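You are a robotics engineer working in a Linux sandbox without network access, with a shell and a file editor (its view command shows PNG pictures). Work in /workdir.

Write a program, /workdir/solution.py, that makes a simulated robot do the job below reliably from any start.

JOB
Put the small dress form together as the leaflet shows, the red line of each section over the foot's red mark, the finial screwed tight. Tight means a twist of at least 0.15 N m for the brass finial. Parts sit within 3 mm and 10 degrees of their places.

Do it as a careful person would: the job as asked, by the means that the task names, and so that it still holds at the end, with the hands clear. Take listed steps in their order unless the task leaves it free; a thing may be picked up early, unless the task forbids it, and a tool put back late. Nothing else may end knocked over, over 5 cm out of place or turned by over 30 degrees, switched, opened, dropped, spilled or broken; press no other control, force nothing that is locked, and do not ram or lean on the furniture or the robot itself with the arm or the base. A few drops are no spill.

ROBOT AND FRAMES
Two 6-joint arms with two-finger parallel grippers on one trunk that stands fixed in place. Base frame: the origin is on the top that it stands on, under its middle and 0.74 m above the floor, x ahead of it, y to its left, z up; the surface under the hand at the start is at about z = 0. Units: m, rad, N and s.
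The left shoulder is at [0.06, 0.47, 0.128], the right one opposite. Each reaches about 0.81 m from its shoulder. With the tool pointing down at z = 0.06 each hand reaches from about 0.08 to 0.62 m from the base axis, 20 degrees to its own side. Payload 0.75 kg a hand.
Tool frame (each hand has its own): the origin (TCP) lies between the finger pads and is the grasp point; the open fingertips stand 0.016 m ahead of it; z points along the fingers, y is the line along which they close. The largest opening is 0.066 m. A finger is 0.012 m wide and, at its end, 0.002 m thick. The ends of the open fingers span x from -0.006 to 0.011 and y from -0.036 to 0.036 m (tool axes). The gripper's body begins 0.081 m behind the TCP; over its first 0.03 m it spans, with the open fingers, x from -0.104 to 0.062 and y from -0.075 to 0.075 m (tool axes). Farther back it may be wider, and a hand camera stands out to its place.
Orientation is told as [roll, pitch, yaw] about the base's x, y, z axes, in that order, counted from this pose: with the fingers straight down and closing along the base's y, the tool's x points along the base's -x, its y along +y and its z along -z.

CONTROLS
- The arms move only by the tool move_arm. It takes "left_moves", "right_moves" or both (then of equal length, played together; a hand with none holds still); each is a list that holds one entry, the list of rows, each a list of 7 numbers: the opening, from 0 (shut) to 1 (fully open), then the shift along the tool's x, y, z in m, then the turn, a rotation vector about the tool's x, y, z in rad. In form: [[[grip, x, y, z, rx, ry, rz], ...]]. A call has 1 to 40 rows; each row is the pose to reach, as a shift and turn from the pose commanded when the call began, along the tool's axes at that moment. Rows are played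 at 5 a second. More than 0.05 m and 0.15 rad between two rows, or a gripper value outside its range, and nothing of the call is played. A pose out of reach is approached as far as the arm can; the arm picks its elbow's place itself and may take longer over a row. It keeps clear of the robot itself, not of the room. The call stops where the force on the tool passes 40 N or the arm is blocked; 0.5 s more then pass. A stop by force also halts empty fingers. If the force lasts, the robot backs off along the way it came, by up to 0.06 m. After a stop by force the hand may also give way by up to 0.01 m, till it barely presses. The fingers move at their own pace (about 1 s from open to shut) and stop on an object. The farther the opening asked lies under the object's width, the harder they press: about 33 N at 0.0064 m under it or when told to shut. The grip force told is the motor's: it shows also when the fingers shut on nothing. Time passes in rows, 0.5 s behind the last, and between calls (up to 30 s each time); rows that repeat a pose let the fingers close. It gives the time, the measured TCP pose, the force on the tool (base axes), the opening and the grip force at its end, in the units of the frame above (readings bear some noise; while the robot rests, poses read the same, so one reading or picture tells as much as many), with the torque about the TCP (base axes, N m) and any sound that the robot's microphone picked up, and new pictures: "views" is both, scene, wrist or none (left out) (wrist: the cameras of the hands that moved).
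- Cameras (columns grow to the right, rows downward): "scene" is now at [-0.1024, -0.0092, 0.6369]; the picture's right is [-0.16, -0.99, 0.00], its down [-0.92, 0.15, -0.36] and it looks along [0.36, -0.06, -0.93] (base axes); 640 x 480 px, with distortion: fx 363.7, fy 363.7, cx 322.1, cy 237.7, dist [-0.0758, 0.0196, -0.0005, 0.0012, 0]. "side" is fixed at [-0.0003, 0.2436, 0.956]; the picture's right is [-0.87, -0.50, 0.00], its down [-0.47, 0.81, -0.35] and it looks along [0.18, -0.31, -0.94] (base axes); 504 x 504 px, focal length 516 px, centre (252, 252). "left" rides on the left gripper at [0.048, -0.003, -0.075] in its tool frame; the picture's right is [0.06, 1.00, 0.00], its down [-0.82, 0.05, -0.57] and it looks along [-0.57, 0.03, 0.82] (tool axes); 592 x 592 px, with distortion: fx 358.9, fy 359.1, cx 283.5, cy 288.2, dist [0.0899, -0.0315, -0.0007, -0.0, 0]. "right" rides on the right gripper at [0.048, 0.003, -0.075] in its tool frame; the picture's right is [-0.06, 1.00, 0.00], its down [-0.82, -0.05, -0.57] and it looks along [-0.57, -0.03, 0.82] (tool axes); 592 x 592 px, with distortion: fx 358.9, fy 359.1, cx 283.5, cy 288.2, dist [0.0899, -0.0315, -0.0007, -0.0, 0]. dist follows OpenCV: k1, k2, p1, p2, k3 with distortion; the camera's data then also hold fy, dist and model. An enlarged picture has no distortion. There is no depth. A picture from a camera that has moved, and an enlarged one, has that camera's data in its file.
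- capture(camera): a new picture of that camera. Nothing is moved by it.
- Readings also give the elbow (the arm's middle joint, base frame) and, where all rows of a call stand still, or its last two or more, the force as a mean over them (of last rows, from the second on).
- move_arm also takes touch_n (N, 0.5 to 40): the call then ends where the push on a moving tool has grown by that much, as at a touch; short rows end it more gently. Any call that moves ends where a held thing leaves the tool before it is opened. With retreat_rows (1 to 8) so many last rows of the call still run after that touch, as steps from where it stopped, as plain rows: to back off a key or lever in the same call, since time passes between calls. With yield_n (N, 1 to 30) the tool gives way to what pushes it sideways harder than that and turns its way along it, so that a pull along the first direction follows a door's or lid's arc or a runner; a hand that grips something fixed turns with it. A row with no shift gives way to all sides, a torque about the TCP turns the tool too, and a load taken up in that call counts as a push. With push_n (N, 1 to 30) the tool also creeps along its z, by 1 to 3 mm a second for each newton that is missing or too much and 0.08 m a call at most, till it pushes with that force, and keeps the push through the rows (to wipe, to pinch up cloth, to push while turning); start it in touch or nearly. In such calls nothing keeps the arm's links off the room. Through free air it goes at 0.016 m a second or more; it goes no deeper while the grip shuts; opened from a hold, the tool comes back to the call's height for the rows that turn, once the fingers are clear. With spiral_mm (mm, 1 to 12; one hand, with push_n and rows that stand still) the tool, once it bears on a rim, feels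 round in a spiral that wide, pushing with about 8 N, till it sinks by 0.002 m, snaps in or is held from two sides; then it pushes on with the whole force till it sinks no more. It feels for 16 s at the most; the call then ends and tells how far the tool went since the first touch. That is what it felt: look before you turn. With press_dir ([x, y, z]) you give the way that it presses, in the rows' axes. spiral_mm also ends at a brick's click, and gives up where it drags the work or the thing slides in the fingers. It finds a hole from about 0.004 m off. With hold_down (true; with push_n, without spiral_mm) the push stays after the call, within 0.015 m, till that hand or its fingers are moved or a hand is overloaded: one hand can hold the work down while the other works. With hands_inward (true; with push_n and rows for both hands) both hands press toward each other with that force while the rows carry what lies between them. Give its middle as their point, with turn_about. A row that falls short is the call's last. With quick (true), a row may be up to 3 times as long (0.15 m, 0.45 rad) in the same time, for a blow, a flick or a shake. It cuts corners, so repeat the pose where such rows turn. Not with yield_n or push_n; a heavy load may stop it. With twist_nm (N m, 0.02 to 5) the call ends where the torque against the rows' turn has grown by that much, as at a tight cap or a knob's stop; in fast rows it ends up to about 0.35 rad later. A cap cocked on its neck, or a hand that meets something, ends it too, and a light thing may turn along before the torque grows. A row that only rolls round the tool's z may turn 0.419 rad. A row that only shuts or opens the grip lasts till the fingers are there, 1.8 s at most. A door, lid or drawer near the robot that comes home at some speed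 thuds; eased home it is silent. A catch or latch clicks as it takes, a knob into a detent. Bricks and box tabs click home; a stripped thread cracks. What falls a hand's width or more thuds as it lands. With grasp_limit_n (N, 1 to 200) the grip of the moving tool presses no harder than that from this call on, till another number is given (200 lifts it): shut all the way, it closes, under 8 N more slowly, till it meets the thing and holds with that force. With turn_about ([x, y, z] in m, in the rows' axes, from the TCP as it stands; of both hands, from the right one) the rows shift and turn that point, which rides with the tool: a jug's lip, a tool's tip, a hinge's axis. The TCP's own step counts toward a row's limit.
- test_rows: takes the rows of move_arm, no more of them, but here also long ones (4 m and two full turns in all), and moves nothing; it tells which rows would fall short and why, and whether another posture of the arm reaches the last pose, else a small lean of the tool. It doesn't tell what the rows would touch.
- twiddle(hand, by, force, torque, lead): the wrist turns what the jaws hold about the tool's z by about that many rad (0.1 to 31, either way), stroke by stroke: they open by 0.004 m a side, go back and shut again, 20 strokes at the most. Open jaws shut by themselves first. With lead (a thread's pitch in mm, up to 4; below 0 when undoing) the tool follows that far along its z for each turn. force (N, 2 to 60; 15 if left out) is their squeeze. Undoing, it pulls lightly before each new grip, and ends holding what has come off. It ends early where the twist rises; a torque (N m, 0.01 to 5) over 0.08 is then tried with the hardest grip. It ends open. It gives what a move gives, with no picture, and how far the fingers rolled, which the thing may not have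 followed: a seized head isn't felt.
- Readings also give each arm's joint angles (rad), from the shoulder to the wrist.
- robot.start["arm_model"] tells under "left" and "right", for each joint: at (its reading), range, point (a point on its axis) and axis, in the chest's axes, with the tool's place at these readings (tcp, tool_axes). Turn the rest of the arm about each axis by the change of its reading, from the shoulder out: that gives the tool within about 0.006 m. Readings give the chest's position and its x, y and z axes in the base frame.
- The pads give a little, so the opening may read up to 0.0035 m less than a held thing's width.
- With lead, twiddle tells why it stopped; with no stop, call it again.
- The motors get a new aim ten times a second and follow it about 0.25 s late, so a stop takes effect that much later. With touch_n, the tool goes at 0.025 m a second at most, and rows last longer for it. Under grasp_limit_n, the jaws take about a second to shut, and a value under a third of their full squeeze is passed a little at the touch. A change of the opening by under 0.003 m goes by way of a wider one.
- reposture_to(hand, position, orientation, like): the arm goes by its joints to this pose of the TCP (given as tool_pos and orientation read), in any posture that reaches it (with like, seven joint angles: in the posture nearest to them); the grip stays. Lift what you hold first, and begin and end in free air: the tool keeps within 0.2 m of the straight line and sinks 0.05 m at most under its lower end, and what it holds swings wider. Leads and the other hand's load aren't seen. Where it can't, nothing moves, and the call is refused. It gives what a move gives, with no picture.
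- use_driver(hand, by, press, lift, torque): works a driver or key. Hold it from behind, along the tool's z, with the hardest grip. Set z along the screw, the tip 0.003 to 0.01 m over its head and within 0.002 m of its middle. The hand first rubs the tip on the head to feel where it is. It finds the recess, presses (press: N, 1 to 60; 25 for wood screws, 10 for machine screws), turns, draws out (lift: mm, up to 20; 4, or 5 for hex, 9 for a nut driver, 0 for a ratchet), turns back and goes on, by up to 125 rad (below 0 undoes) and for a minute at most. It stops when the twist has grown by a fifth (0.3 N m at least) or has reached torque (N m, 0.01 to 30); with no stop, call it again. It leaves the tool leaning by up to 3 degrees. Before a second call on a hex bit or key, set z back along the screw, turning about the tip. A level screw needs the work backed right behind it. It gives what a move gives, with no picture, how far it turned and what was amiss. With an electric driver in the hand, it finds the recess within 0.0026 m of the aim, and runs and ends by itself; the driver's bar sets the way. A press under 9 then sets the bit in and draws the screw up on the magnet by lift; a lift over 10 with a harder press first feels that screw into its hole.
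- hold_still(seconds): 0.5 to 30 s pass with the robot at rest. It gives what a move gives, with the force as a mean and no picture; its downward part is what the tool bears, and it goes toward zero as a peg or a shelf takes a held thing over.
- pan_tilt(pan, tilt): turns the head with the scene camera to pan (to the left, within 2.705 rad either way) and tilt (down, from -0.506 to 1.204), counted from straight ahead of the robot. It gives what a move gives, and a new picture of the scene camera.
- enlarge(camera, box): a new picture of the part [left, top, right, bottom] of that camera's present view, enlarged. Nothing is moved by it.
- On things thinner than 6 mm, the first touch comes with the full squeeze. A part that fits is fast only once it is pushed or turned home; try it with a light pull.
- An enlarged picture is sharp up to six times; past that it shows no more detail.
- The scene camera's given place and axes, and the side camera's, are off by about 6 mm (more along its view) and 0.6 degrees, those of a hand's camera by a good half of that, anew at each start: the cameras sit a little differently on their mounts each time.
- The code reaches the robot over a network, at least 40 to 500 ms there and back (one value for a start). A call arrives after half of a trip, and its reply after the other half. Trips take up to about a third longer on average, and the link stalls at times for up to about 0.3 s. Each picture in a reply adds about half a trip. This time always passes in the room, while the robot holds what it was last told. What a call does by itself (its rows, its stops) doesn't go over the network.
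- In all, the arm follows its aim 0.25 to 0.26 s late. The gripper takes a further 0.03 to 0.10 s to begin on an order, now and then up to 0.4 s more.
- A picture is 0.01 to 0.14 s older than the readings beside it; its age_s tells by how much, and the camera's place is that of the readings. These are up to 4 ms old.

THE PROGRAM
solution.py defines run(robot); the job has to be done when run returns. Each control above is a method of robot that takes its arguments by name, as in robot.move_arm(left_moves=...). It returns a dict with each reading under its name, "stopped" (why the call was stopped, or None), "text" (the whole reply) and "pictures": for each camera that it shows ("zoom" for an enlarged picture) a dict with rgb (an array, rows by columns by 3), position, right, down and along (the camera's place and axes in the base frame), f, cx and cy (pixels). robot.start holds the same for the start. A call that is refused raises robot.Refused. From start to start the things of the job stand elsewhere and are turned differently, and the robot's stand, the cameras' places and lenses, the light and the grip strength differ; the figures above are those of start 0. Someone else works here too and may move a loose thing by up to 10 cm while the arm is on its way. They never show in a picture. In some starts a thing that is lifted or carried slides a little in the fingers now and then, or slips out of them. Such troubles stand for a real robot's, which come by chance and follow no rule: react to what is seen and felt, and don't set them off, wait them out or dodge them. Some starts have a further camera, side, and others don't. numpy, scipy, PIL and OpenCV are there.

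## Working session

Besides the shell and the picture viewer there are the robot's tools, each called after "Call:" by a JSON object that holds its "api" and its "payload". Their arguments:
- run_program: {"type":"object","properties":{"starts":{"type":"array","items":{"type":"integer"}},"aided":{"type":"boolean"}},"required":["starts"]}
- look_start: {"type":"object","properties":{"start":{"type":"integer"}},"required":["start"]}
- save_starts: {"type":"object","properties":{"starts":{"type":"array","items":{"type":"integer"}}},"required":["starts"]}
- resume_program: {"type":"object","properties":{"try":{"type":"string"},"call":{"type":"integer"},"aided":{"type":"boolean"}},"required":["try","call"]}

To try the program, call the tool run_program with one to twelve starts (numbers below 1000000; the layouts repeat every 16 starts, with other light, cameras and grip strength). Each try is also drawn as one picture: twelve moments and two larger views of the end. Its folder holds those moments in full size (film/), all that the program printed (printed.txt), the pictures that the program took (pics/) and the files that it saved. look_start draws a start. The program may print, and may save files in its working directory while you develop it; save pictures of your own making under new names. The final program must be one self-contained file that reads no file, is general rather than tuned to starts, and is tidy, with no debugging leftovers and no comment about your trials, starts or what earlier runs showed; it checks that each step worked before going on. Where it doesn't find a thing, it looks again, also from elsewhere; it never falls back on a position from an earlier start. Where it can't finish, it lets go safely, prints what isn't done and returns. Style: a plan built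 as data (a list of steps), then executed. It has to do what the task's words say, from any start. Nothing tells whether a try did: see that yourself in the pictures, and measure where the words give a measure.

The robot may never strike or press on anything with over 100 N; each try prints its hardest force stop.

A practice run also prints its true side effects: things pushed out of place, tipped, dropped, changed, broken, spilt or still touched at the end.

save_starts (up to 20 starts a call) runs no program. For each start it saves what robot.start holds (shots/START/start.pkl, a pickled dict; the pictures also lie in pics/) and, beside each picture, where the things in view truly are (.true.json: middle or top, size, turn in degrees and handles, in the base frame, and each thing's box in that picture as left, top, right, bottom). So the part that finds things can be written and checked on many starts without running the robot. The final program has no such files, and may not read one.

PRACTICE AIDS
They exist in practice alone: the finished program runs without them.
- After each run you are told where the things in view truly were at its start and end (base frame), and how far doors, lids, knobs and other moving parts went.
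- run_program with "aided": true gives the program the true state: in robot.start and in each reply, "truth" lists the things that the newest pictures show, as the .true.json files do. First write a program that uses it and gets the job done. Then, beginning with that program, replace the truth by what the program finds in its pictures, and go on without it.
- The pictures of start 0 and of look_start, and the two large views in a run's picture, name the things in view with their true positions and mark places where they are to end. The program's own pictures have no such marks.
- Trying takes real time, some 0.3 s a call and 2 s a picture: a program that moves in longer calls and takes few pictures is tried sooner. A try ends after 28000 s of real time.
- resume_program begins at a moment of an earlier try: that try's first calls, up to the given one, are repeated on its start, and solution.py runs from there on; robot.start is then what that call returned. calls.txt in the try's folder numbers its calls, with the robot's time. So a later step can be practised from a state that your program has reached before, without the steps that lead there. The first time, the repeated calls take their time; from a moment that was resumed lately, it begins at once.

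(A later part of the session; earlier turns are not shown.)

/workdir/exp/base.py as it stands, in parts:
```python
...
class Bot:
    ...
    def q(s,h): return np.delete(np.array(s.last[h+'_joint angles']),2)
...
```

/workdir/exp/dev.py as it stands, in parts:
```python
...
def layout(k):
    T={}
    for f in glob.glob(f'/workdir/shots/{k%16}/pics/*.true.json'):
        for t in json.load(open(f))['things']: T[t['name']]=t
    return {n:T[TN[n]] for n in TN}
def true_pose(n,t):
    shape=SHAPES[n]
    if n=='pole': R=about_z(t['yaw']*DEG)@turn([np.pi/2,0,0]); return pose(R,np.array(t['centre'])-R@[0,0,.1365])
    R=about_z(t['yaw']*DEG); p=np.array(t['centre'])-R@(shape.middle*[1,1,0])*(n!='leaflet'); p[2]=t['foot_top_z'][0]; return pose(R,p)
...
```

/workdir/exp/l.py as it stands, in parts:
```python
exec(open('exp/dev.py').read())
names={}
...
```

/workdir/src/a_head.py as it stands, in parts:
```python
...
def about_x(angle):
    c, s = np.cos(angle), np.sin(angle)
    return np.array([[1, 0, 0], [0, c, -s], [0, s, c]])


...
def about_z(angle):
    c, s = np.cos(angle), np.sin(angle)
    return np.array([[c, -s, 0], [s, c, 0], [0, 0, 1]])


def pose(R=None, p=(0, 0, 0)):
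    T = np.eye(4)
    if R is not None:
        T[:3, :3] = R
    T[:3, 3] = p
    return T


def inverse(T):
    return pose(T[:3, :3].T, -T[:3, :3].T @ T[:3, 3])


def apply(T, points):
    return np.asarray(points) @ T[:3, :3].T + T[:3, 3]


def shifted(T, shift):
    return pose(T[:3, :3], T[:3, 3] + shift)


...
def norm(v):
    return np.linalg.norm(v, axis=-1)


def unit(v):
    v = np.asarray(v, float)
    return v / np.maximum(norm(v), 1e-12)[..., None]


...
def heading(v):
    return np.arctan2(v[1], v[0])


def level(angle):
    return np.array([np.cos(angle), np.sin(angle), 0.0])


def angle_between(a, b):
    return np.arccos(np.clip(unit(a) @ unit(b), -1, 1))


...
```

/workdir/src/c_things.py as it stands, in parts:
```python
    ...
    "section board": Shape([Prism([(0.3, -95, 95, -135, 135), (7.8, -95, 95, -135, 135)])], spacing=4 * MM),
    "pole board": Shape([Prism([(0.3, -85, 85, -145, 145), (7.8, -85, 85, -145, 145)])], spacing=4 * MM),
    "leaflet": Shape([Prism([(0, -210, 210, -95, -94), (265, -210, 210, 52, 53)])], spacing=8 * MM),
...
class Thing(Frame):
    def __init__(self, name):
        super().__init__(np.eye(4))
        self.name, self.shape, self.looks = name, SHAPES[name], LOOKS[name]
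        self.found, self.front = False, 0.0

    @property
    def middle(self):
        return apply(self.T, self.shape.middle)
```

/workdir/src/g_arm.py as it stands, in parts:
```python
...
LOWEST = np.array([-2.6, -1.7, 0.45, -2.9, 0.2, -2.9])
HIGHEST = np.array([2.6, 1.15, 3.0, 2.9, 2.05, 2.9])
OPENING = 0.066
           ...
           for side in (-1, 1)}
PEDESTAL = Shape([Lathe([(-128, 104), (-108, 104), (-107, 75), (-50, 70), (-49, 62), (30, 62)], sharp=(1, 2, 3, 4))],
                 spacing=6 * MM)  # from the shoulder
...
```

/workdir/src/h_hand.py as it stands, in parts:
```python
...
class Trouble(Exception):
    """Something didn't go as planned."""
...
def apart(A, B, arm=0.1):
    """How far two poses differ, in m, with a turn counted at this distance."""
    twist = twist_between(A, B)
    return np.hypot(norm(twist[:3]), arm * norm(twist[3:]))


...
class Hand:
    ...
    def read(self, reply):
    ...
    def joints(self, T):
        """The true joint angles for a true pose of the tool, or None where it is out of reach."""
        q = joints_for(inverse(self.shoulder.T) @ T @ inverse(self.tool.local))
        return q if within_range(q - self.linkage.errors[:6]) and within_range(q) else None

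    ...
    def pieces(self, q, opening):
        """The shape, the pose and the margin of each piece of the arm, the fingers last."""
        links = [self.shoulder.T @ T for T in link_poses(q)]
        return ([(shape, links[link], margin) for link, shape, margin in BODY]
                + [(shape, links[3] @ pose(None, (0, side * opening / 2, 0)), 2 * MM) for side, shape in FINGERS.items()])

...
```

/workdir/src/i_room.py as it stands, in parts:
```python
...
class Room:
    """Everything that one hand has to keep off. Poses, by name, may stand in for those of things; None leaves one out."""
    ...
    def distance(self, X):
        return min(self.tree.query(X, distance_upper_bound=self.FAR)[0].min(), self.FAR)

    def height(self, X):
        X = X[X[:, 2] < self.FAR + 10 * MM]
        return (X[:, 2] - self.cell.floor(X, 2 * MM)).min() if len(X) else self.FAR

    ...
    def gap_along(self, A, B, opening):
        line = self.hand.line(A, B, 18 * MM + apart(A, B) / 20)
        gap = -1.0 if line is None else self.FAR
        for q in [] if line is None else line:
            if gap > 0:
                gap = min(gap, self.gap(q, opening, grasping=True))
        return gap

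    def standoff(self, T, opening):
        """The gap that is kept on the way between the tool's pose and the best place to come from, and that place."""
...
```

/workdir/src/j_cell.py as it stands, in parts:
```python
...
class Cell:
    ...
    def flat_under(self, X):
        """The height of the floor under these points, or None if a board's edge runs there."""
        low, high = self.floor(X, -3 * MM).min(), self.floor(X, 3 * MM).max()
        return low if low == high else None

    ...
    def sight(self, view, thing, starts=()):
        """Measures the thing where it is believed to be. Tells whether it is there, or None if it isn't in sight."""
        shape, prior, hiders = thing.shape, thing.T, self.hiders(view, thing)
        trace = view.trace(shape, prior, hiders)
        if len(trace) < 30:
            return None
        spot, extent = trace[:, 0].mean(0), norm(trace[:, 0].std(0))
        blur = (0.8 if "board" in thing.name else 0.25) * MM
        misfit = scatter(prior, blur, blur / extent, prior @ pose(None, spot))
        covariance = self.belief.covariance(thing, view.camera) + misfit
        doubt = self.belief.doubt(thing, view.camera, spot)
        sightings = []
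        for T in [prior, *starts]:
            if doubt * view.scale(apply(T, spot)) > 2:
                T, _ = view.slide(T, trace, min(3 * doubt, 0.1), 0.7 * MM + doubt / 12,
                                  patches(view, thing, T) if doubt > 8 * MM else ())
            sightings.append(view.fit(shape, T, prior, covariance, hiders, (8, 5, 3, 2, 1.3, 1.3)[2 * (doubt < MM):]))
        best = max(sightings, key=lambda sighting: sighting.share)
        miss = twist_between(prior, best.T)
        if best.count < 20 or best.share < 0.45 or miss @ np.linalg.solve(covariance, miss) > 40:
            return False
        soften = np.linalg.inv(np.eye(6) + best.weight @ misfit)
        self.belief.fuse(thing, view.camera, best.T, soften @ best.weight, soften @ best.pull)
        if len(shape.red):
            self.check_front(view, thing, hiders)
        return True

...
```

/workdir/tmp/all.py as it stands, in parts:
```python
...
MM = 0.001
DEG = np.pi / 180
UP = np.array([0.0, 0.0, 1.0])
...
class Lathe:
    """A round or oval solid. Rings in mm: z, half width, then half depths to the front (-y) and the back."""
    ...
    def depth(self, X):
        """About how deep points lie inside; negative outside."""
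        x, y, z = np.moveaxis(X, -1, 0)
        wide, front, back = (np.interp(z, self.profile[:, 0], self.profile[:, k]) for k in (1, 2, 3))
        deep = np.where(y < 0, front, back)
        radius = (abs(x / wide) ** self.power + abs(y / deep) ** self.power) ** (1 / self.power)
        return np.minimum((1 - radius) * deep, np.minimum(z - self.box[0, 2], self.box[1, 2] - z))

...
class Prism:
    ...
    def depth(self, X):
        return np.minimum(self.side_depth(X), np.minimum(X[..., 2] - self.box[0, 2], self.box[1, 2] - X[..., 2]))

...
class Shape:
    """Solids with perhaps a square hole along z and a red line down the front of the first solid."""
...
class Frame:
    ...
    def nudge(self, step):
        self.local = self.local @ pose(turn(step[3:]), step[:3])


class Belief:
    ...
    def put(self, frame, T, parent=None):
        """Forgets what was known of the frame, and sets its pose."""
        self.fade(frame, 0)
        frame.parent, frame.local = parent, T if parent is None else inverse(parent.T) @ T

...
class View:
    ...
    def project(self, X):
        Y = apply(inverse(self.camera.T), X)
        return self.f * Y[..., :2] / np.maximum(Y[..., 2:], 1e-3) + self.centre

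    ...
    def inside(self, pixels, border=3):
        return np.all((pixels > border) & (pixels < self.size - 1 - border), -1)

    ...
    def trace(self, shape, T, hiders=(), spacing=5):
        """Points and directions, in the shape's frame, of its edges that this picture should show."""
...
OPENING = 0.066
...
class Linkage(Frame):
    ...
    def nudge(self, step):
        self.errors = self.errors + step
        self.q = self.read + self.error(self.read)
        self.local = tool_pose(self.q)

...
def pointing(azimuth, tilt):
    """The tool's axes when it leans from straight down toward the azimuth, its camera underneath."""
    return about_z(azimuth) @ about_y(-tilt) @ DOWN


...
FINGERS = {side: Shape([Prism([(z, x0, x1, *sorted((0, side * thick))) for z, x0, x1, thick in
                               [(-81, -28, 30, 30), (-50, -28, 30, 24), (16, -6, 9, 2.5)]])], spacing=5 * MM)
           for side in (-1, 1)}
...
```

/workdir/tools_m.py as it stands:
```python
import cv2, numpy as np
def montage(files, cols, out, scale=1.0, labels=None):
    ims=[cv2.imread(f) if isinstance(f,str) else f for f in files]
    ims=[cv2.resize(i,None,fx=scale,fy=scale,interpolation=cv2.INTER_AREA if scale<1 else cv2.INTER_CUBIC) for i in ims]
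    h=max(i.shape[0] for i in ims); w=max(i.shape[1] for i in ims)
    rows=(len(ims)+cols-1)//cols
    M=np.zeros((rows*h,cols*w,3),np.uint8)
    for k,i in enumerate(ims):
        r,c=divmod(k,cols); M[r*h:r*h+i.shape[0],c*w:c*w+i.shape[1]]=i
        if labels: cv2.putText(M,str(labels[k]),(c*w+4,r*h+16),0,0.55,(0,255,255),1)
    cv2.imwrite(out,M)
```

```bash
cd /workdir && export LC_ALL=C OMP_NUM_THREADS=1 && cat > src/k_holds.py <<'E'


# ---------------------------------------------------------------- choosing holds

@dataclass
class Grip:
    """A height on a thing's axis, how far ahead of the TCP it may lie (mm), the tool's spins and its best angle to it."""
    height: float
    pads: tuple
    spins: range
    angle: float
    angles: tuple = (0, 15, 30, 45, 56, 62, 75, 90, 110, 130, -15, -30, -45, -56)


ANY_SPIN, ACROSS = range(0, 360, 15), range(0, 360, 180)
GRIPS = {
    "pole": Grip(130, (3, 11), range(0, 360, 90), 66, (56, 62, 68, 75, 90, 105, -50, -60, -75, -90)),
    "column": Grip(19, (4,), ANY_SPIN, 58), "hip": Grip(22, (2,), ACROSS, 58), "waist": Grip(22, (2,), ACROSS, 56),
    "bust": Grip(26, (2,), ACROSS, 50), "neck": Grip(10, (4,), ANY_SPIN, 30), "plate": Grip(5, (5,), ANY_SPIN, 15),
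    "finial": Grip(16, (4,), ANY_SPIN, 0),
}


class Hold:
    """A hand, and its tool's pose in the frame of a thing."""

    def __init__(self, hand, grasp, width, cost=0.0):
        self.hand, self.grasp, self.width, self.cost = hand, grasp, width, cost
        self.opening = min(OPENING, width + 18 * MM)

    def strain(self, T, rise):
        """The joints' cost of holding the thing at T and of rising with it."""
        tool = T @ self.grasp
        low = strain(self.hand.joints(tool))
        return low if low == np.inf else low + strain(self.hand.joints(shifted(tool, UP * rise)))

    def risk(self, room, T, rise):
        """The cost of how close to other things that takes the hand, coming or going empty included."""
        tool = T @ self.grasp
        gap = room.gap_along(tool, shifted(tool, UP * rise), self.width)
        gap = min(gap, room.standoff(tool, self.opening)[0]) if gap > 0 else gap
        return 3 * np.exp(-gap / (4 * MM)) if gap > 0 else np.inf


def holds_of(thing, hands, grip):
    cloud, holds = thing.shape.cloud, []
    band = cloud[abs(cloud[:, 2] - grip.height * MM) < 6 * MM]
    for spin, angle, pad in itertools.product(grip.spins, grip.angles, grip.pads):
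        R = pointing(spin * DEG, angle * DEG)
        across = band @ R[:, 1]
        grasp = pose(R, UP * grip.height * MM + R[:, 1] * (across.min() + across.max()) / 2 - R[:, 2] * pad * MM)
        if abs(angle) < 65:
            grasp[2, 3] += max(0, 1.7 * MM - apply(grasp, FINGERS[1].cloud)[:, 2].min())
        cost = abs(angle - grip.angle) / 60 + (pad - grip.pads[0]) / 4
        holds += [Hold(hand, grasp, np.ptp(across), cost) for hand in hands]
    return holds


def cheapest(options, further, count):
    """The first few options (cost, ...) in order whose further cost, which is slow to reckon, is finite; the best first."""
    chosen = []
    for cost, *option in sorted(options, key=lambda option: option[0]):
        if cost == np.inf or len(chosen) == count:
            break
        cost += further(*option)
        if cost < np.inf:
            chosen.append((cost, *option))
    return sorted(chosen, key=lambda option: option[0])


class Chooser:
    """Finds a hold that takes a thing to one of its goals, or first to a spot from where another hold can."""
    LIFT = 40 * MM

    def __init__(self, cell, thing, lift=LIFT):
        self.cell, self.thing, self.lift = cell, thing, lift
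        self.rooms = {hand: Room(cell, hand, **{thing.name: None}) for hand in cell.hands}
        self.holds, self.risks = holds_of(thing, cell.hands, GRIPS[thing.name]), {}

    def risk(self, hold, T, rise):
        key = hold, T.tobytes()
        if key not in self.risks:
            self.risks[key] = hold.risk(self.rooms[hold.hand], T, rise)
        return self.risks[key]

    def taking(self, hold):
        """The cost of a hold where the thing lies. Those like one that has failed cost more."""
        failed = sum(hand is hold.hand and apart(grasp, hold.grasp) < 45 * MM for hand, grasp in self.thing.failed)
        return hold.strain(self.thing.T, self.lift) + 1.5 * failed

    def givings(self, goals, rise, upright):
        return [(hold.cost + hold.strain(goal, rise), hold, goal) for hold in self.holds for goal in goals
                if not upright or hold.grasp[2, 2] < -0.999]

    def direct(self, givings, rise):
        taking = {hold: self.taking(hold) for hold in {option[1] for option in givings if option[0] < np.inf}}
        options = [(cost + taking[hold], hold, goal) for cost, hold, goal in givings if hold in taking]

        def risk(hold, goal):
            first = self.risk(hold, self.thing.T, self.lift)
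            return first if first == np.inf else first + self.risk(hold, goal, rise)

        return cheapest(options, risk, 10)

    def spots(self, count=16):
        """The cost and the place of free and even spots."""
        cell, room = self.cell, self.rooms[self.cell.hands[0]]
        ring = np.array([level(a) for a in np.arange(12) * np.pi / 6]) * (self.thing.shape.box[1, 0] + 8 * MM)
        spots = []
        for x, y in itertools.product(np.arange(0.08, 0.4, 0.02), np.arange(-0.32, 0.33, 0.02)):
            z = cell.flat_under(ring + [x, y, 0])
            free = room.tree.query([x, y, 15 * MM])[0] - ring[0, 0]
            if z is not None and free > 15 * MM:
                away = norm(self.thing.middle[:2] - [x, y])
                spots.append((np.exp(-free / 0.04) + away / 0.6, np.array([x, y, z])))
        chosen = []
        for cost, spot in sorted(spots, key=lambda option: option[0]):
            if all(norm(spot - other) > 50 * MM for _, other in chosen):
                chosen.append((cost, spot))
        return chosen[:count]

    def rest_poses(self, hold, tilt, spots):
        """The cost and the pose for the ways in which a hold can put the thing down at this tilt."""
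        shape, poses = self.thing.shape, []
        for side in (0, np.pi)[:1 + (tilt != 0)]:
            R = about_x(tilt * DEG) @ about_z(side - heading(hold.grasp[:3, 1]))
            offset = R @ shape.middle * [1, 1, 0] + UP * (shape.cloud @ R[2]).min()
            if (R @ hold.grasp[:3, 2])[2] < -np.cos(66 * DEG):
                poses += [(cost, pose(about_z(yaw), spot) @ pose(R, -offset))
                          for cost, spot in spots for yaw in np.arange(12) * np.pi / 6]
        return [(cost + hold.strain(T, self.LIFT), T) for cost, T in poses]

    def by_way_of(self, tilt, seconds):
        """Holds and rest poses at this tilt from which one of the second holds, if any are given, can go on."""
        spots = self.spots()
        usable = [hold for hold in self.holds if self.rest_poses(hold, tilt, spots[:1])]
        firsts = [option for hand in self.cell.hands for option in cheapest(
            [(self.taking(hold) + abs(hold.grasp[2, 2] + 1) / 2, hold) for hold in usable if hold.hand is hand],
            lambda hold: self.risk(hold, self.thing.T, self.lift), 12)[:3]]
        options = []
        for first_cost, hold in firsts:
            for cost, T in self.rest_poses(hold, tilt, spots):
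                if cost < np.inf:
                    nexts = [(more + second.strain(T, self.LIFT), second) for more, second in seconds] or [(0, hold)]
                    options += [(first_cost + cost + more, hold, T, second)
                                for more, second in sorted(nexts, key=lambda option: option[0])[:2]]

        def risk(hold, T, second):
            last = self.risk(second, T, self.LIFT)
            return last if last == np.inf else last + self.risk(hold, T, self.LIFT)

        return cheapest(options, risk, 10)

    def choose(self, goals, rise, upright):
        """A hold, and the pose to put the thing down in, or None if it can go straight to a goal."""
        givings = self.givings(goals, rise, upright)
        direct = self.direct(givings, rise)
        if direct and direct[0][0] < 3.5:
            return direct[0][1], None
        seconds = [option[:2] for hand in self.cell.hands for option in cheapest(
            [option for option in givings if option[1].hand is hand], lambda hold, goal: self.risk(hold, goal, rise), 8)[:4]]
        if not seconds:
            raise Trouble(f"neither hand can bring the {self.thing.name} to its place")
        tilts, leaning = self.thing.looks.tilts, angle_between(self.thing.T[:3, 2], UP) / DEG
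        staged = self.by_way_of(tilts[0], seconds)
        if direct and (not staged or direct[0][0] < staged[0][0] + 1):
            return direct[0][1], None
        for tilt in tilts[1:]:
            if not staged and 0 < tilt < leaning + 20 and not len(self.thing.shape.red):
                staged = self.by_way_of(tilt, [])
        if not staged:
            raise Trouble(f"neither hand can take the {self.thing.name} as it lies")
        return staged[0][1:3]
E
python - <<'E'
p='/workdir/src/c_things.py'; s=open(p).read()
s=s.replace("self.found, self.front = False, 0.0\n","self.found, self.front, self.failed = False, 0.0, []\n")
open(p,'w').write(s)
p='/workdir/src/j_cell.py'; s=open(p).read()
s=s.replace('''        if len(trace) < 30:
            return None
''','''        if len(trace) < 15:
            return None
''')
s=s.replace('''        if best.count < 20 or best.share < 0.45 or miss @ np.linalg.solve(covariance, miss) > 40:
            return False
''','''        if best.count < 15 or best.share < 0.45 or miss @ np.linalg.solve(covariance, miss) > 40:
            whole = view.inside(view.project(thing.middle)) and len(trace) > 0.4 * len(view.trace(shape, prior))
            return False if whole else None
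''')
open(p,'w').write(s)
E
cat > exp/kin.py <<'E'
# planner on the true layouts, without a robot
exec(open('exp/dev.py').read())
class Fake:
    class Refused(Exception): pass
    def __init__(s,k): s.start=pickle.load(open(f'shots/{k%16}/start.pkl','rb'))
def teleport(h,T):
    h.linkage.read=h.joints(T); h.linkage.nudge(0)
def make(k):
    c=Cell(Fake(k)); L=layout(k)
    for n,t in c.things.items():
        c.belief.put(t,true_pose(n,L[n])); t.found=True
    c.rests=inverse(c.things['pole board'].T)@c.pole.T
    for h in c.hands: teleport(h,h.rest)
    return c
SEATS=dict(column=34,hip=70,waist=120,bust=162,neck=233,plate=253,finial=262)
def goals_of(c,n):
    if n=='pole': return [c.foot.T@pose(about_z(k*np.pi/2),UP*.01) for k in range(4)],.055
    ks=range(1 if n in('hip','waist','bust') else 4)
    return [c.pole.T@pose(about_z(k*np.pi/2),UP*SEATS[n]*MM) for k in ks],.2723-SEATS[n]*MM+(.012 if n=='finial' else .022)
def desc(h): return '%s a%d'%(h.hand.side[0],np.round(np.degrees(np.arccos(-h.grasp[2,2]))*np.sign(-h.grasp[2,0]+1e-9)))
if __name__=='__main__':
  for k in range(int(sys.argv[1]),int(sys.argv[2])):
    c=make(k); out=[]
    for n in ['pole',*SEATS]:
        t=c.things[n]; t0=time.time(); goals,rise=goals_of(c,n); s=n[:3]+':'
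        try:
            for it in range(3):
                ch=Chooser(c,t); hold,S=ch.choose(goals,rise,n=='finial'); s+=desc(hold)+' '
                if S is None: break
                s+='>(%d,%d) '%tuple(S[:2,3]*1000); c.belief.put(t,S)
        except Trouble as e: s+='X'+str(e)[17:22]+' '
        c.belief.put(t,goals[0]); out.append(s+'%.0fs'%(time.time()-t0))
    print(k,' | '.join(out),flush=True)
E
(python exp/kin.py 0 8 > tmp/a.txt 2>&1 & python exp/kin.py 8 16 > tmp/b.txt 2>&1; wait; cat tmp/a.txt tmp/b.txt)
```

```text
0 pol:r a56 1s | col:r a56 2s | hip:Xtake  1s | wai:r a45 0s | bus:l a15 >(202,196) l a45 2s | nec:l a30 1s | pla:l a30 1s | fin:Xbring 0s
1 pol:r a56 0s | col:r a56 4s | hip:l a56 0s | wai:l a56 0s | bus:Xtake  1s | nec:r a30 1s | pla:l a45 1s | fin:r a0 0s
2 pol:r a62 0s | col:r a56 1s | hip:Xtake  1s | wai:l a-15 >(260,259) l a56 2s | bus:l a30 0s | nec:r a45 2s | pla:l a15 1s | fin:Xbring 0s
3 pol:r a68 0s | col:r a56 1s | hip:l a0 >(300,80) r a56 1s | wai:l a45 0s | bus:r a56 0s | nec:r a30 1s | pla:l a15 1s | fin:Xbring 0s
4 pol:r a68 0s | col:r a56 1s | hip:l a-15 >(140,199) r a56 1s | wai:l a-30 >(100,220) l a45 1s | bus:l a45 0s | nec:r a30 1s | pla:l a30 1s | fin:Xbring 0s
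5 pol:r a68 1s | col:r a56 1s | hip:l a0 >(340,60) r a56 1s | wai:l a-15 >(79,240) l a45 2s | bus:l a30 0s | nec:r a15 1s | pla:l a30 1s | fin:l a0 >(320,20) r a0 4s
6 pol:r a62 1s | col:r a56 1s | hip:Xtake  1s | wai:l a-30 >(199,240) l a45 2s | bus:l a45 0s | nec:l a30 1s | pla:l a15 1s | fin:Xbring 0s
7 pol:r a56 1s | col:r a56 3s | hip:l a-15 >(219,260) l a56 1s | wai:l a0 >(240,219) l a56 2s | bus:r a45 1s | nec:l a30 1s | pla:l a15 1s | fin:Xbring 0s
8 pol:r a56 1s | col:l a56 7s | hip:Xtake  1s | wai:l a45 0s | bus:l a45 0s | nec:l a30 1s | pla:r a15 1s | fin:r a0 0s
9 pol:r a56 1s | col:l a56 4s | hip:l a-15 >(379,320) l a56 1s | wai:Xtake  1s | bus:l a45 0s | nec:r a30 1s | pla:l a15 1s | fin:Xbring 0s
10 pol:r a68 0s | col:r a56 3s | hip:l a-15 >(159,180) r a56 2s | wai:Xtake  0s | bus:l a-15 >(103,202) r a45 1s | nec:r a15 1s | pla:l a30 1s | fin:Xbring 0s
11 pol:r a68 0s | col:r a0 >(80,-159) r a56 8s | hip:l a56 0s | wai:l a15 >(320,59) l a56 3s | bus:l a45 0s | nec:r a15 2s | pla:l a30 1s | fin:Xbring 0s
12 pol:r a68 1s | col:r a56 1s | hip:l a-15 >(381,120) r a56 2s | wai:l a-15 >(219,140) r a56 2s | bus:l a-30 >(197,163) r a45 1s | nec:r a30 1s | pla:r a15 1s | fin:Xbring 0s
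13 pol:r a68 0s | col:r a56 3s | hip:l a56 0s | wai:l a-30 >(239,220) l a56 1s | bus:l a0 >(217,243) l a56 1s | nec:r a30 1s | pla:l a-30 >(80,240) l a15 3s | fin:Xbring 0s
14 pol:r a68 0s | col:r a56 3s | hip:l a-15 >(358,300) l a56 1s | wai:r a45 0s | bus:l a45 0s | nec:r a30 1s | pla:l a30 1s | fin:Xbring 0s
15 pol:r a62 0s | col:r a56 1s | hip:Xtake  0s | wai:l a-15 >(80,179) l a56 1s | bus:l a45 0s | nec:r a30 1s | pla:l a15 1s | fin:Xbring 0s
```

```bash
cd /workdir && export LC_ALL=C OMP_NUM_THREADS=1 && cat > exp/k2.py <<'E'
__name__='x'
exec(open('exp/kin.py').read())
for k,n in [(0,'hip'),(2,'hip'),(6,'hip'),(8,'hip'),(1,'bust'),(9,'waist'),(10,'waist'),(15,'hip')]:
    c=make(k)
    for m in ['pole',*SEATS]:
        if m==n: break
        c.belief.put(c.things[m],goals_of(c,m)[0][0])
    t=c.things[n]; ch=Chooser(c,t); goals,rise=goals_of(c,n)
    print(k,n,t.T[:3,3])
    print('  take',[(desc(h),round(ch.taking(h),1),round(ch.risk(h,t.T,.04),1)) for h in ch.holds if ch.taking(h)<np.inf])
    print('  give',[(desc(h),round(cost,1),round(ch.risk(h,g,rise),1)) for cost,h,g in ch.givings(goals,rise,False) if cost<np.inf and ch.risk(h,g,rise)<np.inf])
E
python exp/k2.py | sed 's/np.float64//g'
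```

```text
0 hip [-0.013  0.185  0.   ]
  take [('l a0', (0.6), inf), ('l a15', (1.5), inf), ('r a30', (0.4), inf), ('r a45', (1.0), inf), ('l a-15', (0.4), inf), ('l a-30', (0.9), inf), ('l a-45', (0.8), inf), ('l a-56', (0.8), inf), ('l a0', (0.1), inf), ('l a15', (0.3), inf), ('l a30', (0.9), inf), ('l a45', (1.0), inf), ('l a56', (1.9), inf), ('l a-15', (0.0), inf), ('l a-30', (0.0), inf), ('l a-45', (0.1), inf), ('l a-56', (0.4), inf)]
  give [('l a62', (1.0), (0.0)), ('r a-45', (3.2), (2.4)), ('r a-56', (2.9), (0.0)), ('r a56', (0.9), (0.1)), ('r a62', (1.0), (0.0)), ('l a-45', (3.5), (2.4))]
2 hip [ 0.332  0.231 -0.002]
  take [('l a0', (0.0), inf), ('l a15', (0.1), inf), ('l a30', (0.1), inf), ('l a45', (0.1), inf), ('l a56', (0.2), inf), ('l a62', (0.3), inf), ('l a75', (0.5), inf), ('l a90', (0.9), inf), ('l a-15', (0.0), inf), ('l a-30', (0.0), inf), ('l a-45', (0.0), inf), ('l a-56', (0.0), inf), ('l a0', (0.0), inf), ('l a15', (0.0), inf), ('l a30', (0.0), inf), ('l a45', (0.0), inf), ('l a56', (0.0), inf), ('l a62', (0.1), inf), ('l a75', (0.1), inf), ('l a90', (0.5), inf), ('l a-15', (0.0), inf), ('l a-30', (0.0), inf), ('l a-45', (0.0), inf), ('l a-56', (0.0), inf)]
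  give [('l a56', (0.1), (0.1)), ('l a62', (0.2), (0.0)), ('l a75', (0.4), (0.0)), ('l a90', (0.9), (0.0)), ('r a75', (1.1), (0.6)), ('r a90', (1.1), (0.5)), ('l a-45', (1.8), (2.4)), ('l a-56', (2.0), (0.0))]
6 hip [0.216 0.298 0.008]
  take [('l a0', (1.0), (0.0)), ('l a-15', (0.4), (0.1)), ('l a-30', (0.8), inf), ('l a-45', (1.4), inf), ('l a0', (0.1), (0.0)), ('l a15', (0.3), (0.0)), ('l a30', (0.8), (0.1)), ('l a45', (1.4), (1.3)), ('l a-15', (0.0), (0.0)), ('l a-30', (0.0), (0.0)), ('l a-45', (0.0), (0.0)), ('l a-56', (0.1), inf)]
  give [('r a62', (1.4), (0.1)), ('r a75', (1.0), (0.2)), ('r a90', (1.3), (0.5))]
8 hip [0.071 0.329 0.   ]
  take [('l a0', (0.2), inf), ('l a15', (0.3), inf), ('l a30', (0.7), inf), ('l a45', (1.9), inf), ('l a-15', (0.1), inf), ('l a-30', (0.1), inf), ('l a-45', (0.0), inf), ('l a-56', (0.0), inf), ('l a0', (0.2), inf), ('l a15', (0.1), inf), ('l a30', (0.2), inf), ('l a45', (0.8), inf), ('l a-15', (0.3), inf), ('l a-30', (0.6), inf), ('l a-45', (1.4), inf)]
  give [('l a56', (0.8), (0.1)), ('l a62', (0.7), (0.0)), ('l a75', (1.2), (0.0)), ('r a-45', (2.2), (2.4)), ('r a-56', (2.3), (0.0)), ('r a56', (0.5), (0.1)), ('r a62', (0.5), (0.0)), ('r a75', (1.2), (0.0)), ('l a-45', (2.8), (2.4)), ('l a-56', (2.9), (0.0))]
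1 bust [0.076 0.329 0.   ]
  take [('l a0', (0.2), inf), ('l a15', (0.3), inf), ('l a30', (0.3), inf), ('l a45', (0.4), inf), ('l a56', (1.3), inf), ('l a-15', (0.1), inf), ('l a-30', (0.1), inf), ('l a-45', (0.2), inf), ('l a-56', (0.2), inf), ('l a0', (0.2), inf), ('l a15', (0.3), inf), ('l a30', (0.7), inf), ('l a45', (1.4), inf), ('l a-15', (0.3), inf), ('l a-30', (0.3), inf), ('l a-45', (0.2), inf), ('l a-56', (0.2), inf)]
  give [('l a30', (1.0), (0.1)), ('l a45', (0.3), (0.1)), ('l a56', (0.6), (0.0)), ('l a62', (0.9), (0.0)), ('l a75', (1.1), (0.0)), ('l a90', (1.5), (0.2)), ('r a-30', (1.7), (2.3)), ('r a-45', (1.8), (0.1)), ('r a-56', (2.1), (0.0)), ('r a30', (0.4), (0.1)), ('r a45', (0.2), (0.1)), ('r a56', (0.4), (0.0)), ('r a62', (0.6), (0.0)), ('r a75', (0.8), (0.0)), ('r a90', (1.3), (0.2)), ('l a-30', (3.5), (2.3)), ('l a-45', (2.5), (0.1)), ('l a-56', (2.5), (0.0))]
9 waist [ 0.092  0.188 -0.001]
  take [('l a0', (0.1), inf), ('l a15', (0.3), inf), ('l a45', (2.1), inf), ('l a-15', (0.0), inf), ('l a-30', (0.0), inf), ('r a-30', (0.6), inf), ('l a-45', (0.1), inf), ('r a-45', (0.5), inf), ('l a-56', (0.4), inf), ('r a-56', (0.9), inf), ('r a30', (0.4), inf), ('r a45', (0.5), inf), ('r a56', (0.9), inf), ('r a62', (0.8), inf), ('r a75', (0.7), inf), ('r a90', (1.3), inf), ('l a-15', (1.7), inf), ('l a-45', (1.6), inf), ('l a-56', (1.3), inf)]
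  give [('l a45', (0.4), (0.7)), ('l a56', (0.5), (0.2)), ('l a62', (0.5), (0.2)), ('l a75', (0.7), (0.1)), ('l a90', (1.4), (1.7)), ('r a-45', (2.2), (2.4)), ('r a-56', (2.6), (0.1)), ('r a45', (0.5), (0.7)), ('r a56', (0.7), (0.2)), ('r a62', (0.8), (0.1)), ('r a75', (1.2), (0.1)), ('r a90', (1.9), (1.7)), ('l a-45', (2.2), (2.4)), ('l a-56', (2.4), (0.1))]
10 waist [ 0.008  0.186 -0.001]
  take [('l a0', (0.2), inf), ('l a15', (0.4), inf), ('l a30', (0.6), inf), ('l a45', (0.9), inf), ('l a56', (1.1), inf), ('l a62', (1.3), inf), ('l a75', (2.0), inf), ('l a-15', (0.2), inf), ('l a-30', (0.2), inf), ('l a-45', (0.1), inf), ('l a-56', (0.1), inf), ('l a0', (0.1), inf), ('l a15', (0.2), inf), ('l a30', (0.2), inf), ('l a45', (0.1), inf), ('l a56', (0.2), inf), ('l a62', (0.5), inf), ('l a-15', (0.1), inf), ('l a-30', (0.1), inf), ('l a-45', (0.1), inf), ('l a-56', (0.2), inf)]
  give [('l a75', (0.7), (0.1)), ('l a90', (0.8), (1.7)), ('r a-45', (1.9), (2.4)), ('r a-56', (2.1), (0.1)), ('r a45', (0.3), (0.7)), ('r a56', (0.2), (0.2)), ('r a62', (0.3), (0.1)), ('r a75', (0.4), (0.1)), ('r a90', (0.8), (1.7))]
15 hip [ 0.252  0.199 -0.002]
  take [('l a0', (0.1), inf), ('l a15', (0.1), inf), ('l a30', (0.1), inf), ('l a45', (0.2), inf), ('l a56', (0.3), inf), ('r a56', (2.3), inf), ('l a62', (0.4), inf), ('r a62', (1.9), inf), ('l a75', (0.7), inf), ('l a90', (1.1), inf), ('l a110', (3.5), inf), ('l a-15', (0.0), inf), ('l a-30', (0.0), inf), ('l a-45', (0.0), inf), ('l a-56', (0.0), inf), ('l a0', (0.1), inf), ('l a15', (0.0), inf), ('l a30', (0.0), inf), ('l a45', (0.0), inf), ('l a56', (0.1), inf), ('l a62', (0.1), inf), ('l a75', (0.2), inf), ('l a90', (0.7), inf), ('l a-15', (0.1), inf), ('l a-30', (0.0), inf), ('l a-45', (0.0), inf), ('l a-56', (0.0), inf), ('r a-56',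 (2.3), inf)]
  give [('l a56', (0.1), (0.1)), ('l a62', (0.1), (0.0)), ('l a75', (0.3), (0.0)), ('l a90', (0.6), (0.0)), ('l a-45', (1.8), (2.4)), ('l a-56', (2.0), (0.0))]
```

```bash
cd /workdir && export LC_ALL=C OMP_NUM_THREADS=1 && python - <<'E'
p='/workdir/src/k_holds.py'; s=open(p).read()
s=s.replace('''    "column": Grip(19, (4,), ANY_SPIN, 58), "hip": Grip(22, (2,), ACROSS, 58), "waist": Grip(22, (2,), ACROSS, 56),
    "bust": Grip(26, (2,), ACROSS, 50), "neck": Grip(10, (4,), ANY_SPIN, 30), "plate": Grip(5, (5,), ANY_SPIN, 15),
    "finial": Grip(16, (4,), ANY_SPIN, 0),''','''    "column": Grip(19, (4,), ANY_SPIN, 58), "hip": Grip(23, (2, 7), ACROSS, 58), "waist": Grip(23, (2, 7), ACROSS, 56),
    "bust": Grip(26, (2, 7), ACROSS, 50), "neck": Grip(11, (4,), ANY_SPIN, 30), "plate": Grip(5, (5,), ANY_SPIN, 15),
    "finial": Grip(16.5, (4, 9), ANY_SPIN, 0),''')
s=s.replace("def spots(self, count=16):","def spots(self):").replace("return chosen[:count]","return chosen")
s=s.replace("> 50 * MM for _, other","> 55 * MM for _, other")
open(p,'w').write(s)
p='/workdir/exp/kin.py'; s=open(p).read()
s=s.replace("c.belief.put(t,true_pose(n,L[n])); t.found=True","c.belief.put(t,shifted(true_pose(n,L[n]),UP*(.006 if 3<L[n]['tilt']<30 else 0))); t.found=True")
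s=s.replace("        t=c.things[n]; t0","""        if n=='finial':
            h=min(c.hands,key=lambda h:norm((h.base-c.pole.T)[:2,3])); d=(h.base-c.pole.T)[:3,3]*[1,1,0]; d=unit(d)*max(0,norm(d)-.45)
            for m in ['foot','pole',*SEATS][:-1]: c.belief.put(c.things[m],shifted(c.things[m].T,d))
        t=c.things[n]; t0""")
open(p,'w').write(s)
E
(python exp/kin.py 0 8 > tmp/a.txt 2>&1 & python exp/kin.py 8 16 > tmp/b.txt 2>&1; wait; cat tmp/a.txt tmp/b.txt)
```

```text
0 pol:r a56 1s | col:r a56 2s | hip:l a0 >(199,260) l a62 2s | wai:r a45 1s | bus:l a15 >(202,196) l a45 2s | nec:l a30 1s | pla:l a30 1s | fin:Xbring 0s
1 pol:r a56 1s | col:r a56 4s | hip:l a56 0s | wai:l a45 1s | bus:Xtake  1s | nec:r a30 1s | pla:l a45 1s | fin:r a0 0s
2 pol:r a62 1s | col:r a56 2s | hip:l a56 1s | wai:l a-15 >(160,219) l a56 2s | bus:l a30 1s | nec:r a45 2s | pla:l a15 1s | fin:Xbring 0s
3 pol:r a68 0s | col:r a56 1s | hip:l a0 >(300,80) r a56 1s | wai:l a45 0s | bus:r a56 0s | nec:r a30 1s | pla:l a15 1s | fin:Xbring 0s
4 pol:r a68 1s | col:r a56 2s | hip:l a-15 >(140,199) r a56 2s | wai:l a-30 >(100,220) l a45 2s | bus:l a45 0s | nec:r a30 1s | pla:l a30 1s | fin:Xbring 0s
5 pol:r a68 1s | col:r a56 1s | hip:l a-15 >(361,120) r a56 2s | wai:l a-15 >(79,240) l a45 2s | bus:l a30 0s | nec:r a15 1s | pla:l a30 1s | fin:l a15 >(320,-39) r a0 4s
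6 pol:r a62 0s | col:r a56 1s | hip:Xtake  1s | wai:l a0 >(199,240) l a45 3s | bus:l a45 1s | nec:l a30 1s | pla:l a15 1s | fin:Xbring 0s
7 pol:r a56 1s | col:r a56 4s | hip:l a-15 >(219,260) l a56 2s | wai:l a0 >(240,219) l a56 3s | bus:r a45 1s | nec:l a30 1s | pla:l a15 1s | fin:Xbring 0s
8 pol:r a56 1s | col:l a56 6s | hip:Xtake  2s | wai:l a45 1s | bus:l a45 1s | nec:l a30 1s | pla:r a15 1s | fin:r a0 1s
9 pol:r a56 1s | col:l a56 5s | hip:l a-15 >(379,320) l a56 2s | wai:r a45 1s | bus:l a45 1s | nec:r a30 1s | pla:l a15 1s | fin:Xbring 0s
10 pol:r a68 0s | col:r a56 4s | hip:l a-15 >(159,180) r a62 2s | wai:l a-15 >(80,180) r a56 2s | bus:l a-15 >(103,202) r a45 2s | nec:r a15 1s | pla:l a30 1s | fin:Xbring 0s
11 pol:r a68 1s | col:r a56 2s | hip:l a56 1s | wai:l a15 >(320,59) l a56 2s | bus:l a45 0s | nec:r a15 1s | pla:l a30 1s | fin:Xbring 0s
12 pol:r a68 0s | col:r a56 1s | hip:l a-15 >(381,120) r a56 2s | wai:l a-15 >(219,140) r a56 2s | bus:l a-15 >(197,163) r a45 2s | nec:r a30 1s | pla:r a15 1s | fin:Xbring 0s
13 pol:r a68 0s | col:r a56 3s | hip:l a56 0s | wai:l a15 >(80,180) l a56 2s | bus:l a0 >(217,243) l a56 2s | nec:r a30 1s | pla:l a-30 >(80,240) l a15 5s | fin:Xbring 0s
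14 pol:r a68 1s | col:r a56 4s | hip:l a-15 >(358,300) l a56 2s | wai:r a45 0s | bus:l a45 0s | nec:r a30 1s | pla:l a30 1s | fin:Xbring 0s
15 pol:r a62 1s | col:r a56 1s | hip:l a56 1s | wai:l a-15 >(80,179) l a56 2s | bus:l a45 1s | nec:r a30 1s | pla:l a15 1s | fin:Xbring 0s
```

```bash
cd /workdir && export LC_ALL=C OMP_NUM_THREADS=1 && python - <<'E'
p='/workdir/src/k_holds.py'; s=open(p).read()
s=s.replace('''        return [(hold.cost + hold.strain(goal, rise), hold, goal) for hold in self.holds for goal in goals
                if not upright or hold.grasp[2, 2] < -0.999]''','''        steepest = -np.cos((1 if upright else 70) * DEG)
        return [(hold.cost + hold.strain(goal, rise), hold, goal) for hold in self.holds for goal in goals
                if hold.grasp[2, 2] < steepest]''')
open(p,'w').write(s)
p='/workdir/src/g_arm.py'; s=open(p).read()
s=s.replace("HIGHEST = np.array([2.6, 1.15, 3.0, 2.9, 2.05, 2.9])","HIGHEST = np.array([2.6, 1.17, 3.05, 2.9, 2.16, 2.9])")
open(p,'w').write(s)
E
cat > exp/k2.py <<'E'
__name__='x'
exec(open('exp/kin.py').read())
for k,n in [(8,'hip'),(1,'bust')]:
    c=make(k)
    t=c.things[n]; ch=Chooser(c,t)
    for h in ch.holds:
        if ch.taking(h)<np.inf and h.cost<1.5 and abs(h.grasp[2,2])>.8:
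            room=ch.rooms[h.hand]; q=h.hand.joints(t.T@h.grasp); P=h.hand.pieces(q,h.opening)
            cl=[apply(T,s.cloud) for s,T,m in P]
            outer=np.vstack(cl[3:])
            print(k,desc(h),q.round(1),[int(1000*room.distance(X)) for X in cl],[int(1000*room.height(X)) for X in cl[3:]],[int(1000*max(so.depth(apply(inverse(T),outer)).max() for so in s.solids)) for s,T,m in P[:2]])
E
python exp/k2.py; python - <<'E'
import cv2
im=cv2.imread('/workdir/shots/8/pics/000_scene.png'); a=cv2.resize(im[250:420,0:200],None,fx=4,fy=4,interpolation=cv2.INTER_CUBIC)
import numpy as np
cv2.imwrite('/workdir/tmp/m.png',(255*(a/255.)**.6).astype(np.uint8))
E
```

```text
8 l a0 [-1.5 -0.5  2.8  0.   0.9 -1.2] [39, 45, 45, 0, 45, 0] [45, 8, 8] [-111, -20]
8 l a15 [-1.9 -0.5  2.8  0.3  0.9 -1.8] [38, 45, 34, 0, 45, 0] [45, 7, 7] [-94, -19]
8 l a30 [-2.2 -0.4  2.8  0.6  1.  -2.3] [45, 45, 24, 1, 45, 0] [45, 6, 6] [-63, -17]
8 l a-15 [-1.2 -0.3  2.7 -0.2  1.  -0.7] [45, 45, 45, 2, 45, 0] [45, 7, 7] [-101, -20]
8 l a-30 [-1.  -0.1  2.6 -0.4  1.1 -0.5] [45, 45, 45, 15, 45, 0] [45, 7, 7] [-89, -19]
8 l a0 [-1.5 -0.5  2.8  0.   0.9  2. ] [39, 45, 45, 0, 1, 45] [45, 8, 8] [-89, -21]
8 l a15 [-1.2 -0.3  2.7 -0.2  1.   2.4] [45, 45, 45, 2, 0, 45] [45, 7, 7] [-61, -21]
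8 l a30 [-1.  -0.1  2.6 -0.4  1.1  2.7] [45, 45, 45, 15, 0, 45] [45, 6, 6] [-60, -20]
8 l a-15 [-1.9 -0.5  2.8  0.3  0.9  1.3] [38, 45, 34, 0, 0, 45] [45, 7, 7] [-111, -20]
8 l a-30 [-2.2 -0.4  2.8  0.6  1.   0.8] [45, 45, 24, 1, 0, 45] [45, 7, 7] [-100, -17]
1 l a0 [-1.5 -0.5  2.8  0.   0.9  1.2] [39, 45, 45, 1, 0, 45] [45, 11, 11] [-110, -21]
1 l a15 [-1.1 -0.5  2.8 -0.3  0.9  1.8] [37, 45, 33, 1, 0, 45] [45, 10, 10] [-91, -18]
1 l a30 [-0.7 -0.4  2.8 -0.6  1.   2.3] [44, 45, 24, 0, 0, 45] [45, 9, 9] [-62, -17]
1 l a-15 [-1.8 -0.4  2.7  0.2  1.   0.7] [45, 45, 45, 2, 0, 45] [45, 10, 10] [-99, -20]
1 l a-30 [-2.  -0.2  2.6  0.4  1.1  0.5] [45, 45, 45, 12, 0, 45] [45, 10, 10] [-87, -20]
1 l a0 [-1.5 -0.5  2.8  0.   0.9 -1.9] [39, 45, 45, 1, 45, 0] [45, 11, 11] [-89, -21]
1 l a15 [-1.8 -0.4  2.7  0.2  1.  -2.4] [45, 45, 45, 2, 45, 0] [45, 10, 10] [-60, -21]
1 l a30 [-2.  -0.2  2.6  0.4  1.1 -2.7] [45, 45, 45, 12, 45, 1] [45, 9, 9] [-58, -19]
1 l a-15 [-1.1 -0.5  2.8 -0.3  0.9 -1.3] [37, 45, 33, 1, 45, 0] [45, 10, 10] [-109, -19]
1 l a-30 [-0.7 -0.4  2.8 -0.6  1.  -0.8] [44, 45, 24, 0, 45, 0] [45, 10, 10] [-98, -15]
```

View /workdir/tmp/m.png

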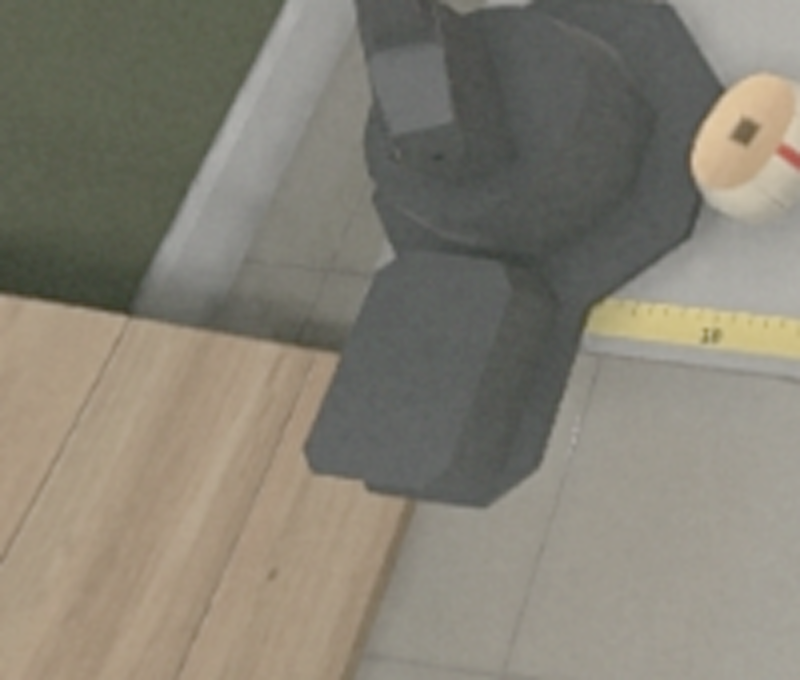

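```bash
cd /workdir && export LC_ALL=C OMP_NUM_THREADS=1 && python - <<'E'
p='/workdir/src/k_holds.py'; s=open(p).read()
a=s.index('@dataclass\nclass Grip'); b=s.index('class Hold:')
s=s[:a]+'''@dataclass
class Grip:
    """How a thing may be held. A place is a height on its axis and how far ahead of the TCP that lies, in mm."""
    places: tuple
    spins: range
    best_angle: float
    angles: tuple = (0, 15, 30, 45, 56, 62, 75, 90, 110, 130, -15, -30, -45, -56)


ANY_SPIN, ACROSS = range(0, 360, 15), range(0, 360, 180)
GRIPS = {
    "pole": Grip(((130, 3), (130, 11)), range(0, 360, 90), 66, (56, 62, 68, 75, 90, 105, -50, -60, -75, -90)),
    "column": Grip(((19, 4),), ANY_SPIN, 58),
    "hip": Grip(((23, 2), (27, 5), (37, 5)), ACROSS, 58),
    "waist": Grip(((22, 2), (26, 5), (36, 5)), ACROSS, 56),
    "bust": Grip(((26, 2), (30, 5), (37, 5)), ACROSS, 50),
    "neck": Grip(((11, 4),), ANY_SPIN, 30),
    "plate": Grip(((5, 5),), ANY_SPIN, 15),
    "finial": Grip(((16.5, 4), (16.5, 9)), ANY_SPIN, 0),
}


'''+s[b:]
a=s.index('def holds_of'); b=s.index('def cheapest')
s=s[:a]+'''def holds_of(thing, hands, grip):
    cloud, holds = thing.shape.cloud, []
    for spin, angle, (rank, (height, pad)) in itertools.product(grip.spins, grip.angles, enumerate(grip.places)):
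        R = pointing(spin * DEG, angle * DEG)
        across = cloud[abs(cloud[:, 2] - height * MM) < 10 * MM] @ R[:, 1]
        grasp = pose(R, (UP * height - R[:, 2] * pad) * MM + R[:, 1] * (across.min() + across.max()) / 2)
        if abs(angle) < 65:
            grasp[2, 3] += max(0, 1.7 * MM - apply(grasp, FINGERS[1].cloud)[:, 2].min())
        holds += [Hold(hand, grasp, np.ptp(across), abs(angle - grip.best_angle) / 60 + 0.4 * rank, 0.8 * rank)
                  for hand in hands]
    return holds


'''+s[b:]
s=s.replace('''    """A hand, and its tool's pose in the frame of a thing."""

    def __init__(self, hand, grasp, width, cost=0.0):
        self.hand, self.grasp, self.width, self.cost = hand, grasp, width, cost
''','''    """A hand and its tool's pose in the frame of a thing, with the costs of that for fitting and for carrying it."""

    def __init__(self, hand, grasp, width, cost=0.0, shakiness=0.0):
        self.hand, self.grasp, self.width, self.cost, self.shakiness = hand, grasp, width, cost, shakiness
''')
s=s.replace("return hold.strain(self.thing.T, self.lift) + 1.5 * failed","return hold.strain(self.thing.T, self.lift) + hold.shakiness + 1.5 * failed")
open(p,'w').write(s)
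p='/workdir/src/g_arm.py'; s=open(p).read()
a=s.index('PEDESTAL ='); b=s.index('MAST =')
s=s[:a]+'''PEDESTAL = Shape([Lathe([(-128, 104), (-108, 104), (-50, 74)], sharp=(1,)), Lathe([(-50, 74), (-42, 74), (25, 48)], sharp=(1,))],
                 spacing=4 * MM)  # from the shoulder
'''+s[b:]
open(p,'w').write(s)
E
(python exp/kin.py 0 8 > tmp/a.txt 2>&1 & python exp/kin.py 8 16 > tmp/b.txt 2>&1; wait; cat tmp/a.txt tmp/b.txt)
```

```text
0 pol:r a62 1s | col:r a56 2s | hip:l a0 >(199,260) l a62 4s | wai:r a45 1s | bus:l a15 >(202,196) l a45 3s | nec:l a30 1s | pla:l a30 0s | fin:r a-15 >(80,-179) r a0 8s
1 pol:r a56 1s | col:r a56 5s | hip:l a56 1s | wai:l a56 1s | bus:l a-45 >(142,196) l a45 2s | nec:r a30 1s | pla:l a45 1s | fin:r a0 0s
2 pol:r a68 0s | col:r a56 1s | hip:l a56 1s | wai:l a-15 >(160,219) l a56 2s | bus:l a30 1s | nec:r a45 2s | pla:l a15 1s | fin:l a0 0s
3 pol:r a68 0s | col:r a56 1s | hip:l a0 >(300,80) r a56 2s | wai:l a45 1s | bus:r a56 1s | nec:r a30 1s | pla:l a15 1s | fin:r a-15 >(300,20) l a0 4s
4 pol:r a68 0s | col:r a56 2s | hip:l a-15 >(140,199) r a56 2s | wai:l a45 0s | bus:l a45 0s | nec:r a30 1s | pla:l a30 1s | fin:r a0 0s
5 pol:r a68 0s | col:r a56 1s | hip:l a0 >(340,60) r a56 2s | wai:l a-15 >(79,240) l a45 2s | bus:l a30 0s | nec:r a15 1s | pla:l a30 1s | fin:l a0 >(260,20) r a0 4s
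6 pol:r a68 0s | col:r a56 1s | hip:l a-15 >(240,120) r a62 2s | wai:l a-30 >(199,240) l a45 4s | bus:l a45 1s | nec:l a30 1s | pla:l a15 1s | fin:r a-15 >(300,40) l a0 4s
7 pol:r a56 1s | col:r a56 3s | hip:l a-15 >(219,260) l a56 3s | wai:l a0 >(240,219) l a56 3s | bus:r a45 1s | nec:l a30 2s | pla:l a15 1s | fin:l a0 1s
8 pol:r a56 1s | col:l a56 8s | hip:l a-45 >(338,320) l a56 3s | wai:l a45 1s | bus:l a45 1s | nec:l a30 2s | pla:r a15 1s | fin:r a0 0s
9 pol:r a56 0s | col:l a56 5s | hip:l a-15 >(379,320) l a56 3s | wai:r a45 1s | bus:l a45 0s | nec:r a30 1s | pla:l a15 0s | fin:r a0 >(100,-59) l a0 5s
10 pol:r a68 0s | col:r a56 4s | hip:l a-15 >(159,180) r a62 2s | wai:l a-15 >(80,180) r a56 2s | bus:l a-15 >(103,202) r a45 2s | nec:r a30 1s | pla:r a30 1s | fin:r a0 0s
11 pol:r a68 0s | col:r a56 1s | hip:l a56 1s | wai:l a15 >(320,59) l a56 3s | bus:l a45 1s | nec:r a15 1s | pla:l a30 1s | fin:r a-30 >(160,-219) r a0 5s
12 pol:r a68 0s | col:r a56 1s | hip:l a-15 >(381,120) r a56 2s | wai:l a-15 >(219,140) r a56 2s | bus:l a-15 >(197,163) r a45 2s | nec:r a30 1s | pla:r a15 1s | fin:r a0 0s
13 pol:r a68 0s | col:r a56 3s | hip:l a56 0s | wai:l a15 >(239,220) l a56 2s | bus:l a-45 0s | nec:r a30 1s | pla:l a-15 >(80,240) l a15 4s | fin:l a-15 >(300,-19) r a0 4s
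14 pol:r a68 0s | col:r a56 3s | hip:l a-15 >(358,300) l a56 2s | wai:r a45 0s | bus:l a45 0s | nec:r a30 1s | pla:l a30 1s | fin:r a0 0s
15 pol:r a62 0s | col:r a56 1s | hip:l a56 1s | wai:l a-15 >(80,179) l a56 5s | bus:l a45 1s | nec:r a30 1s | pla:l a15 1s | fin:l a0 0s
```

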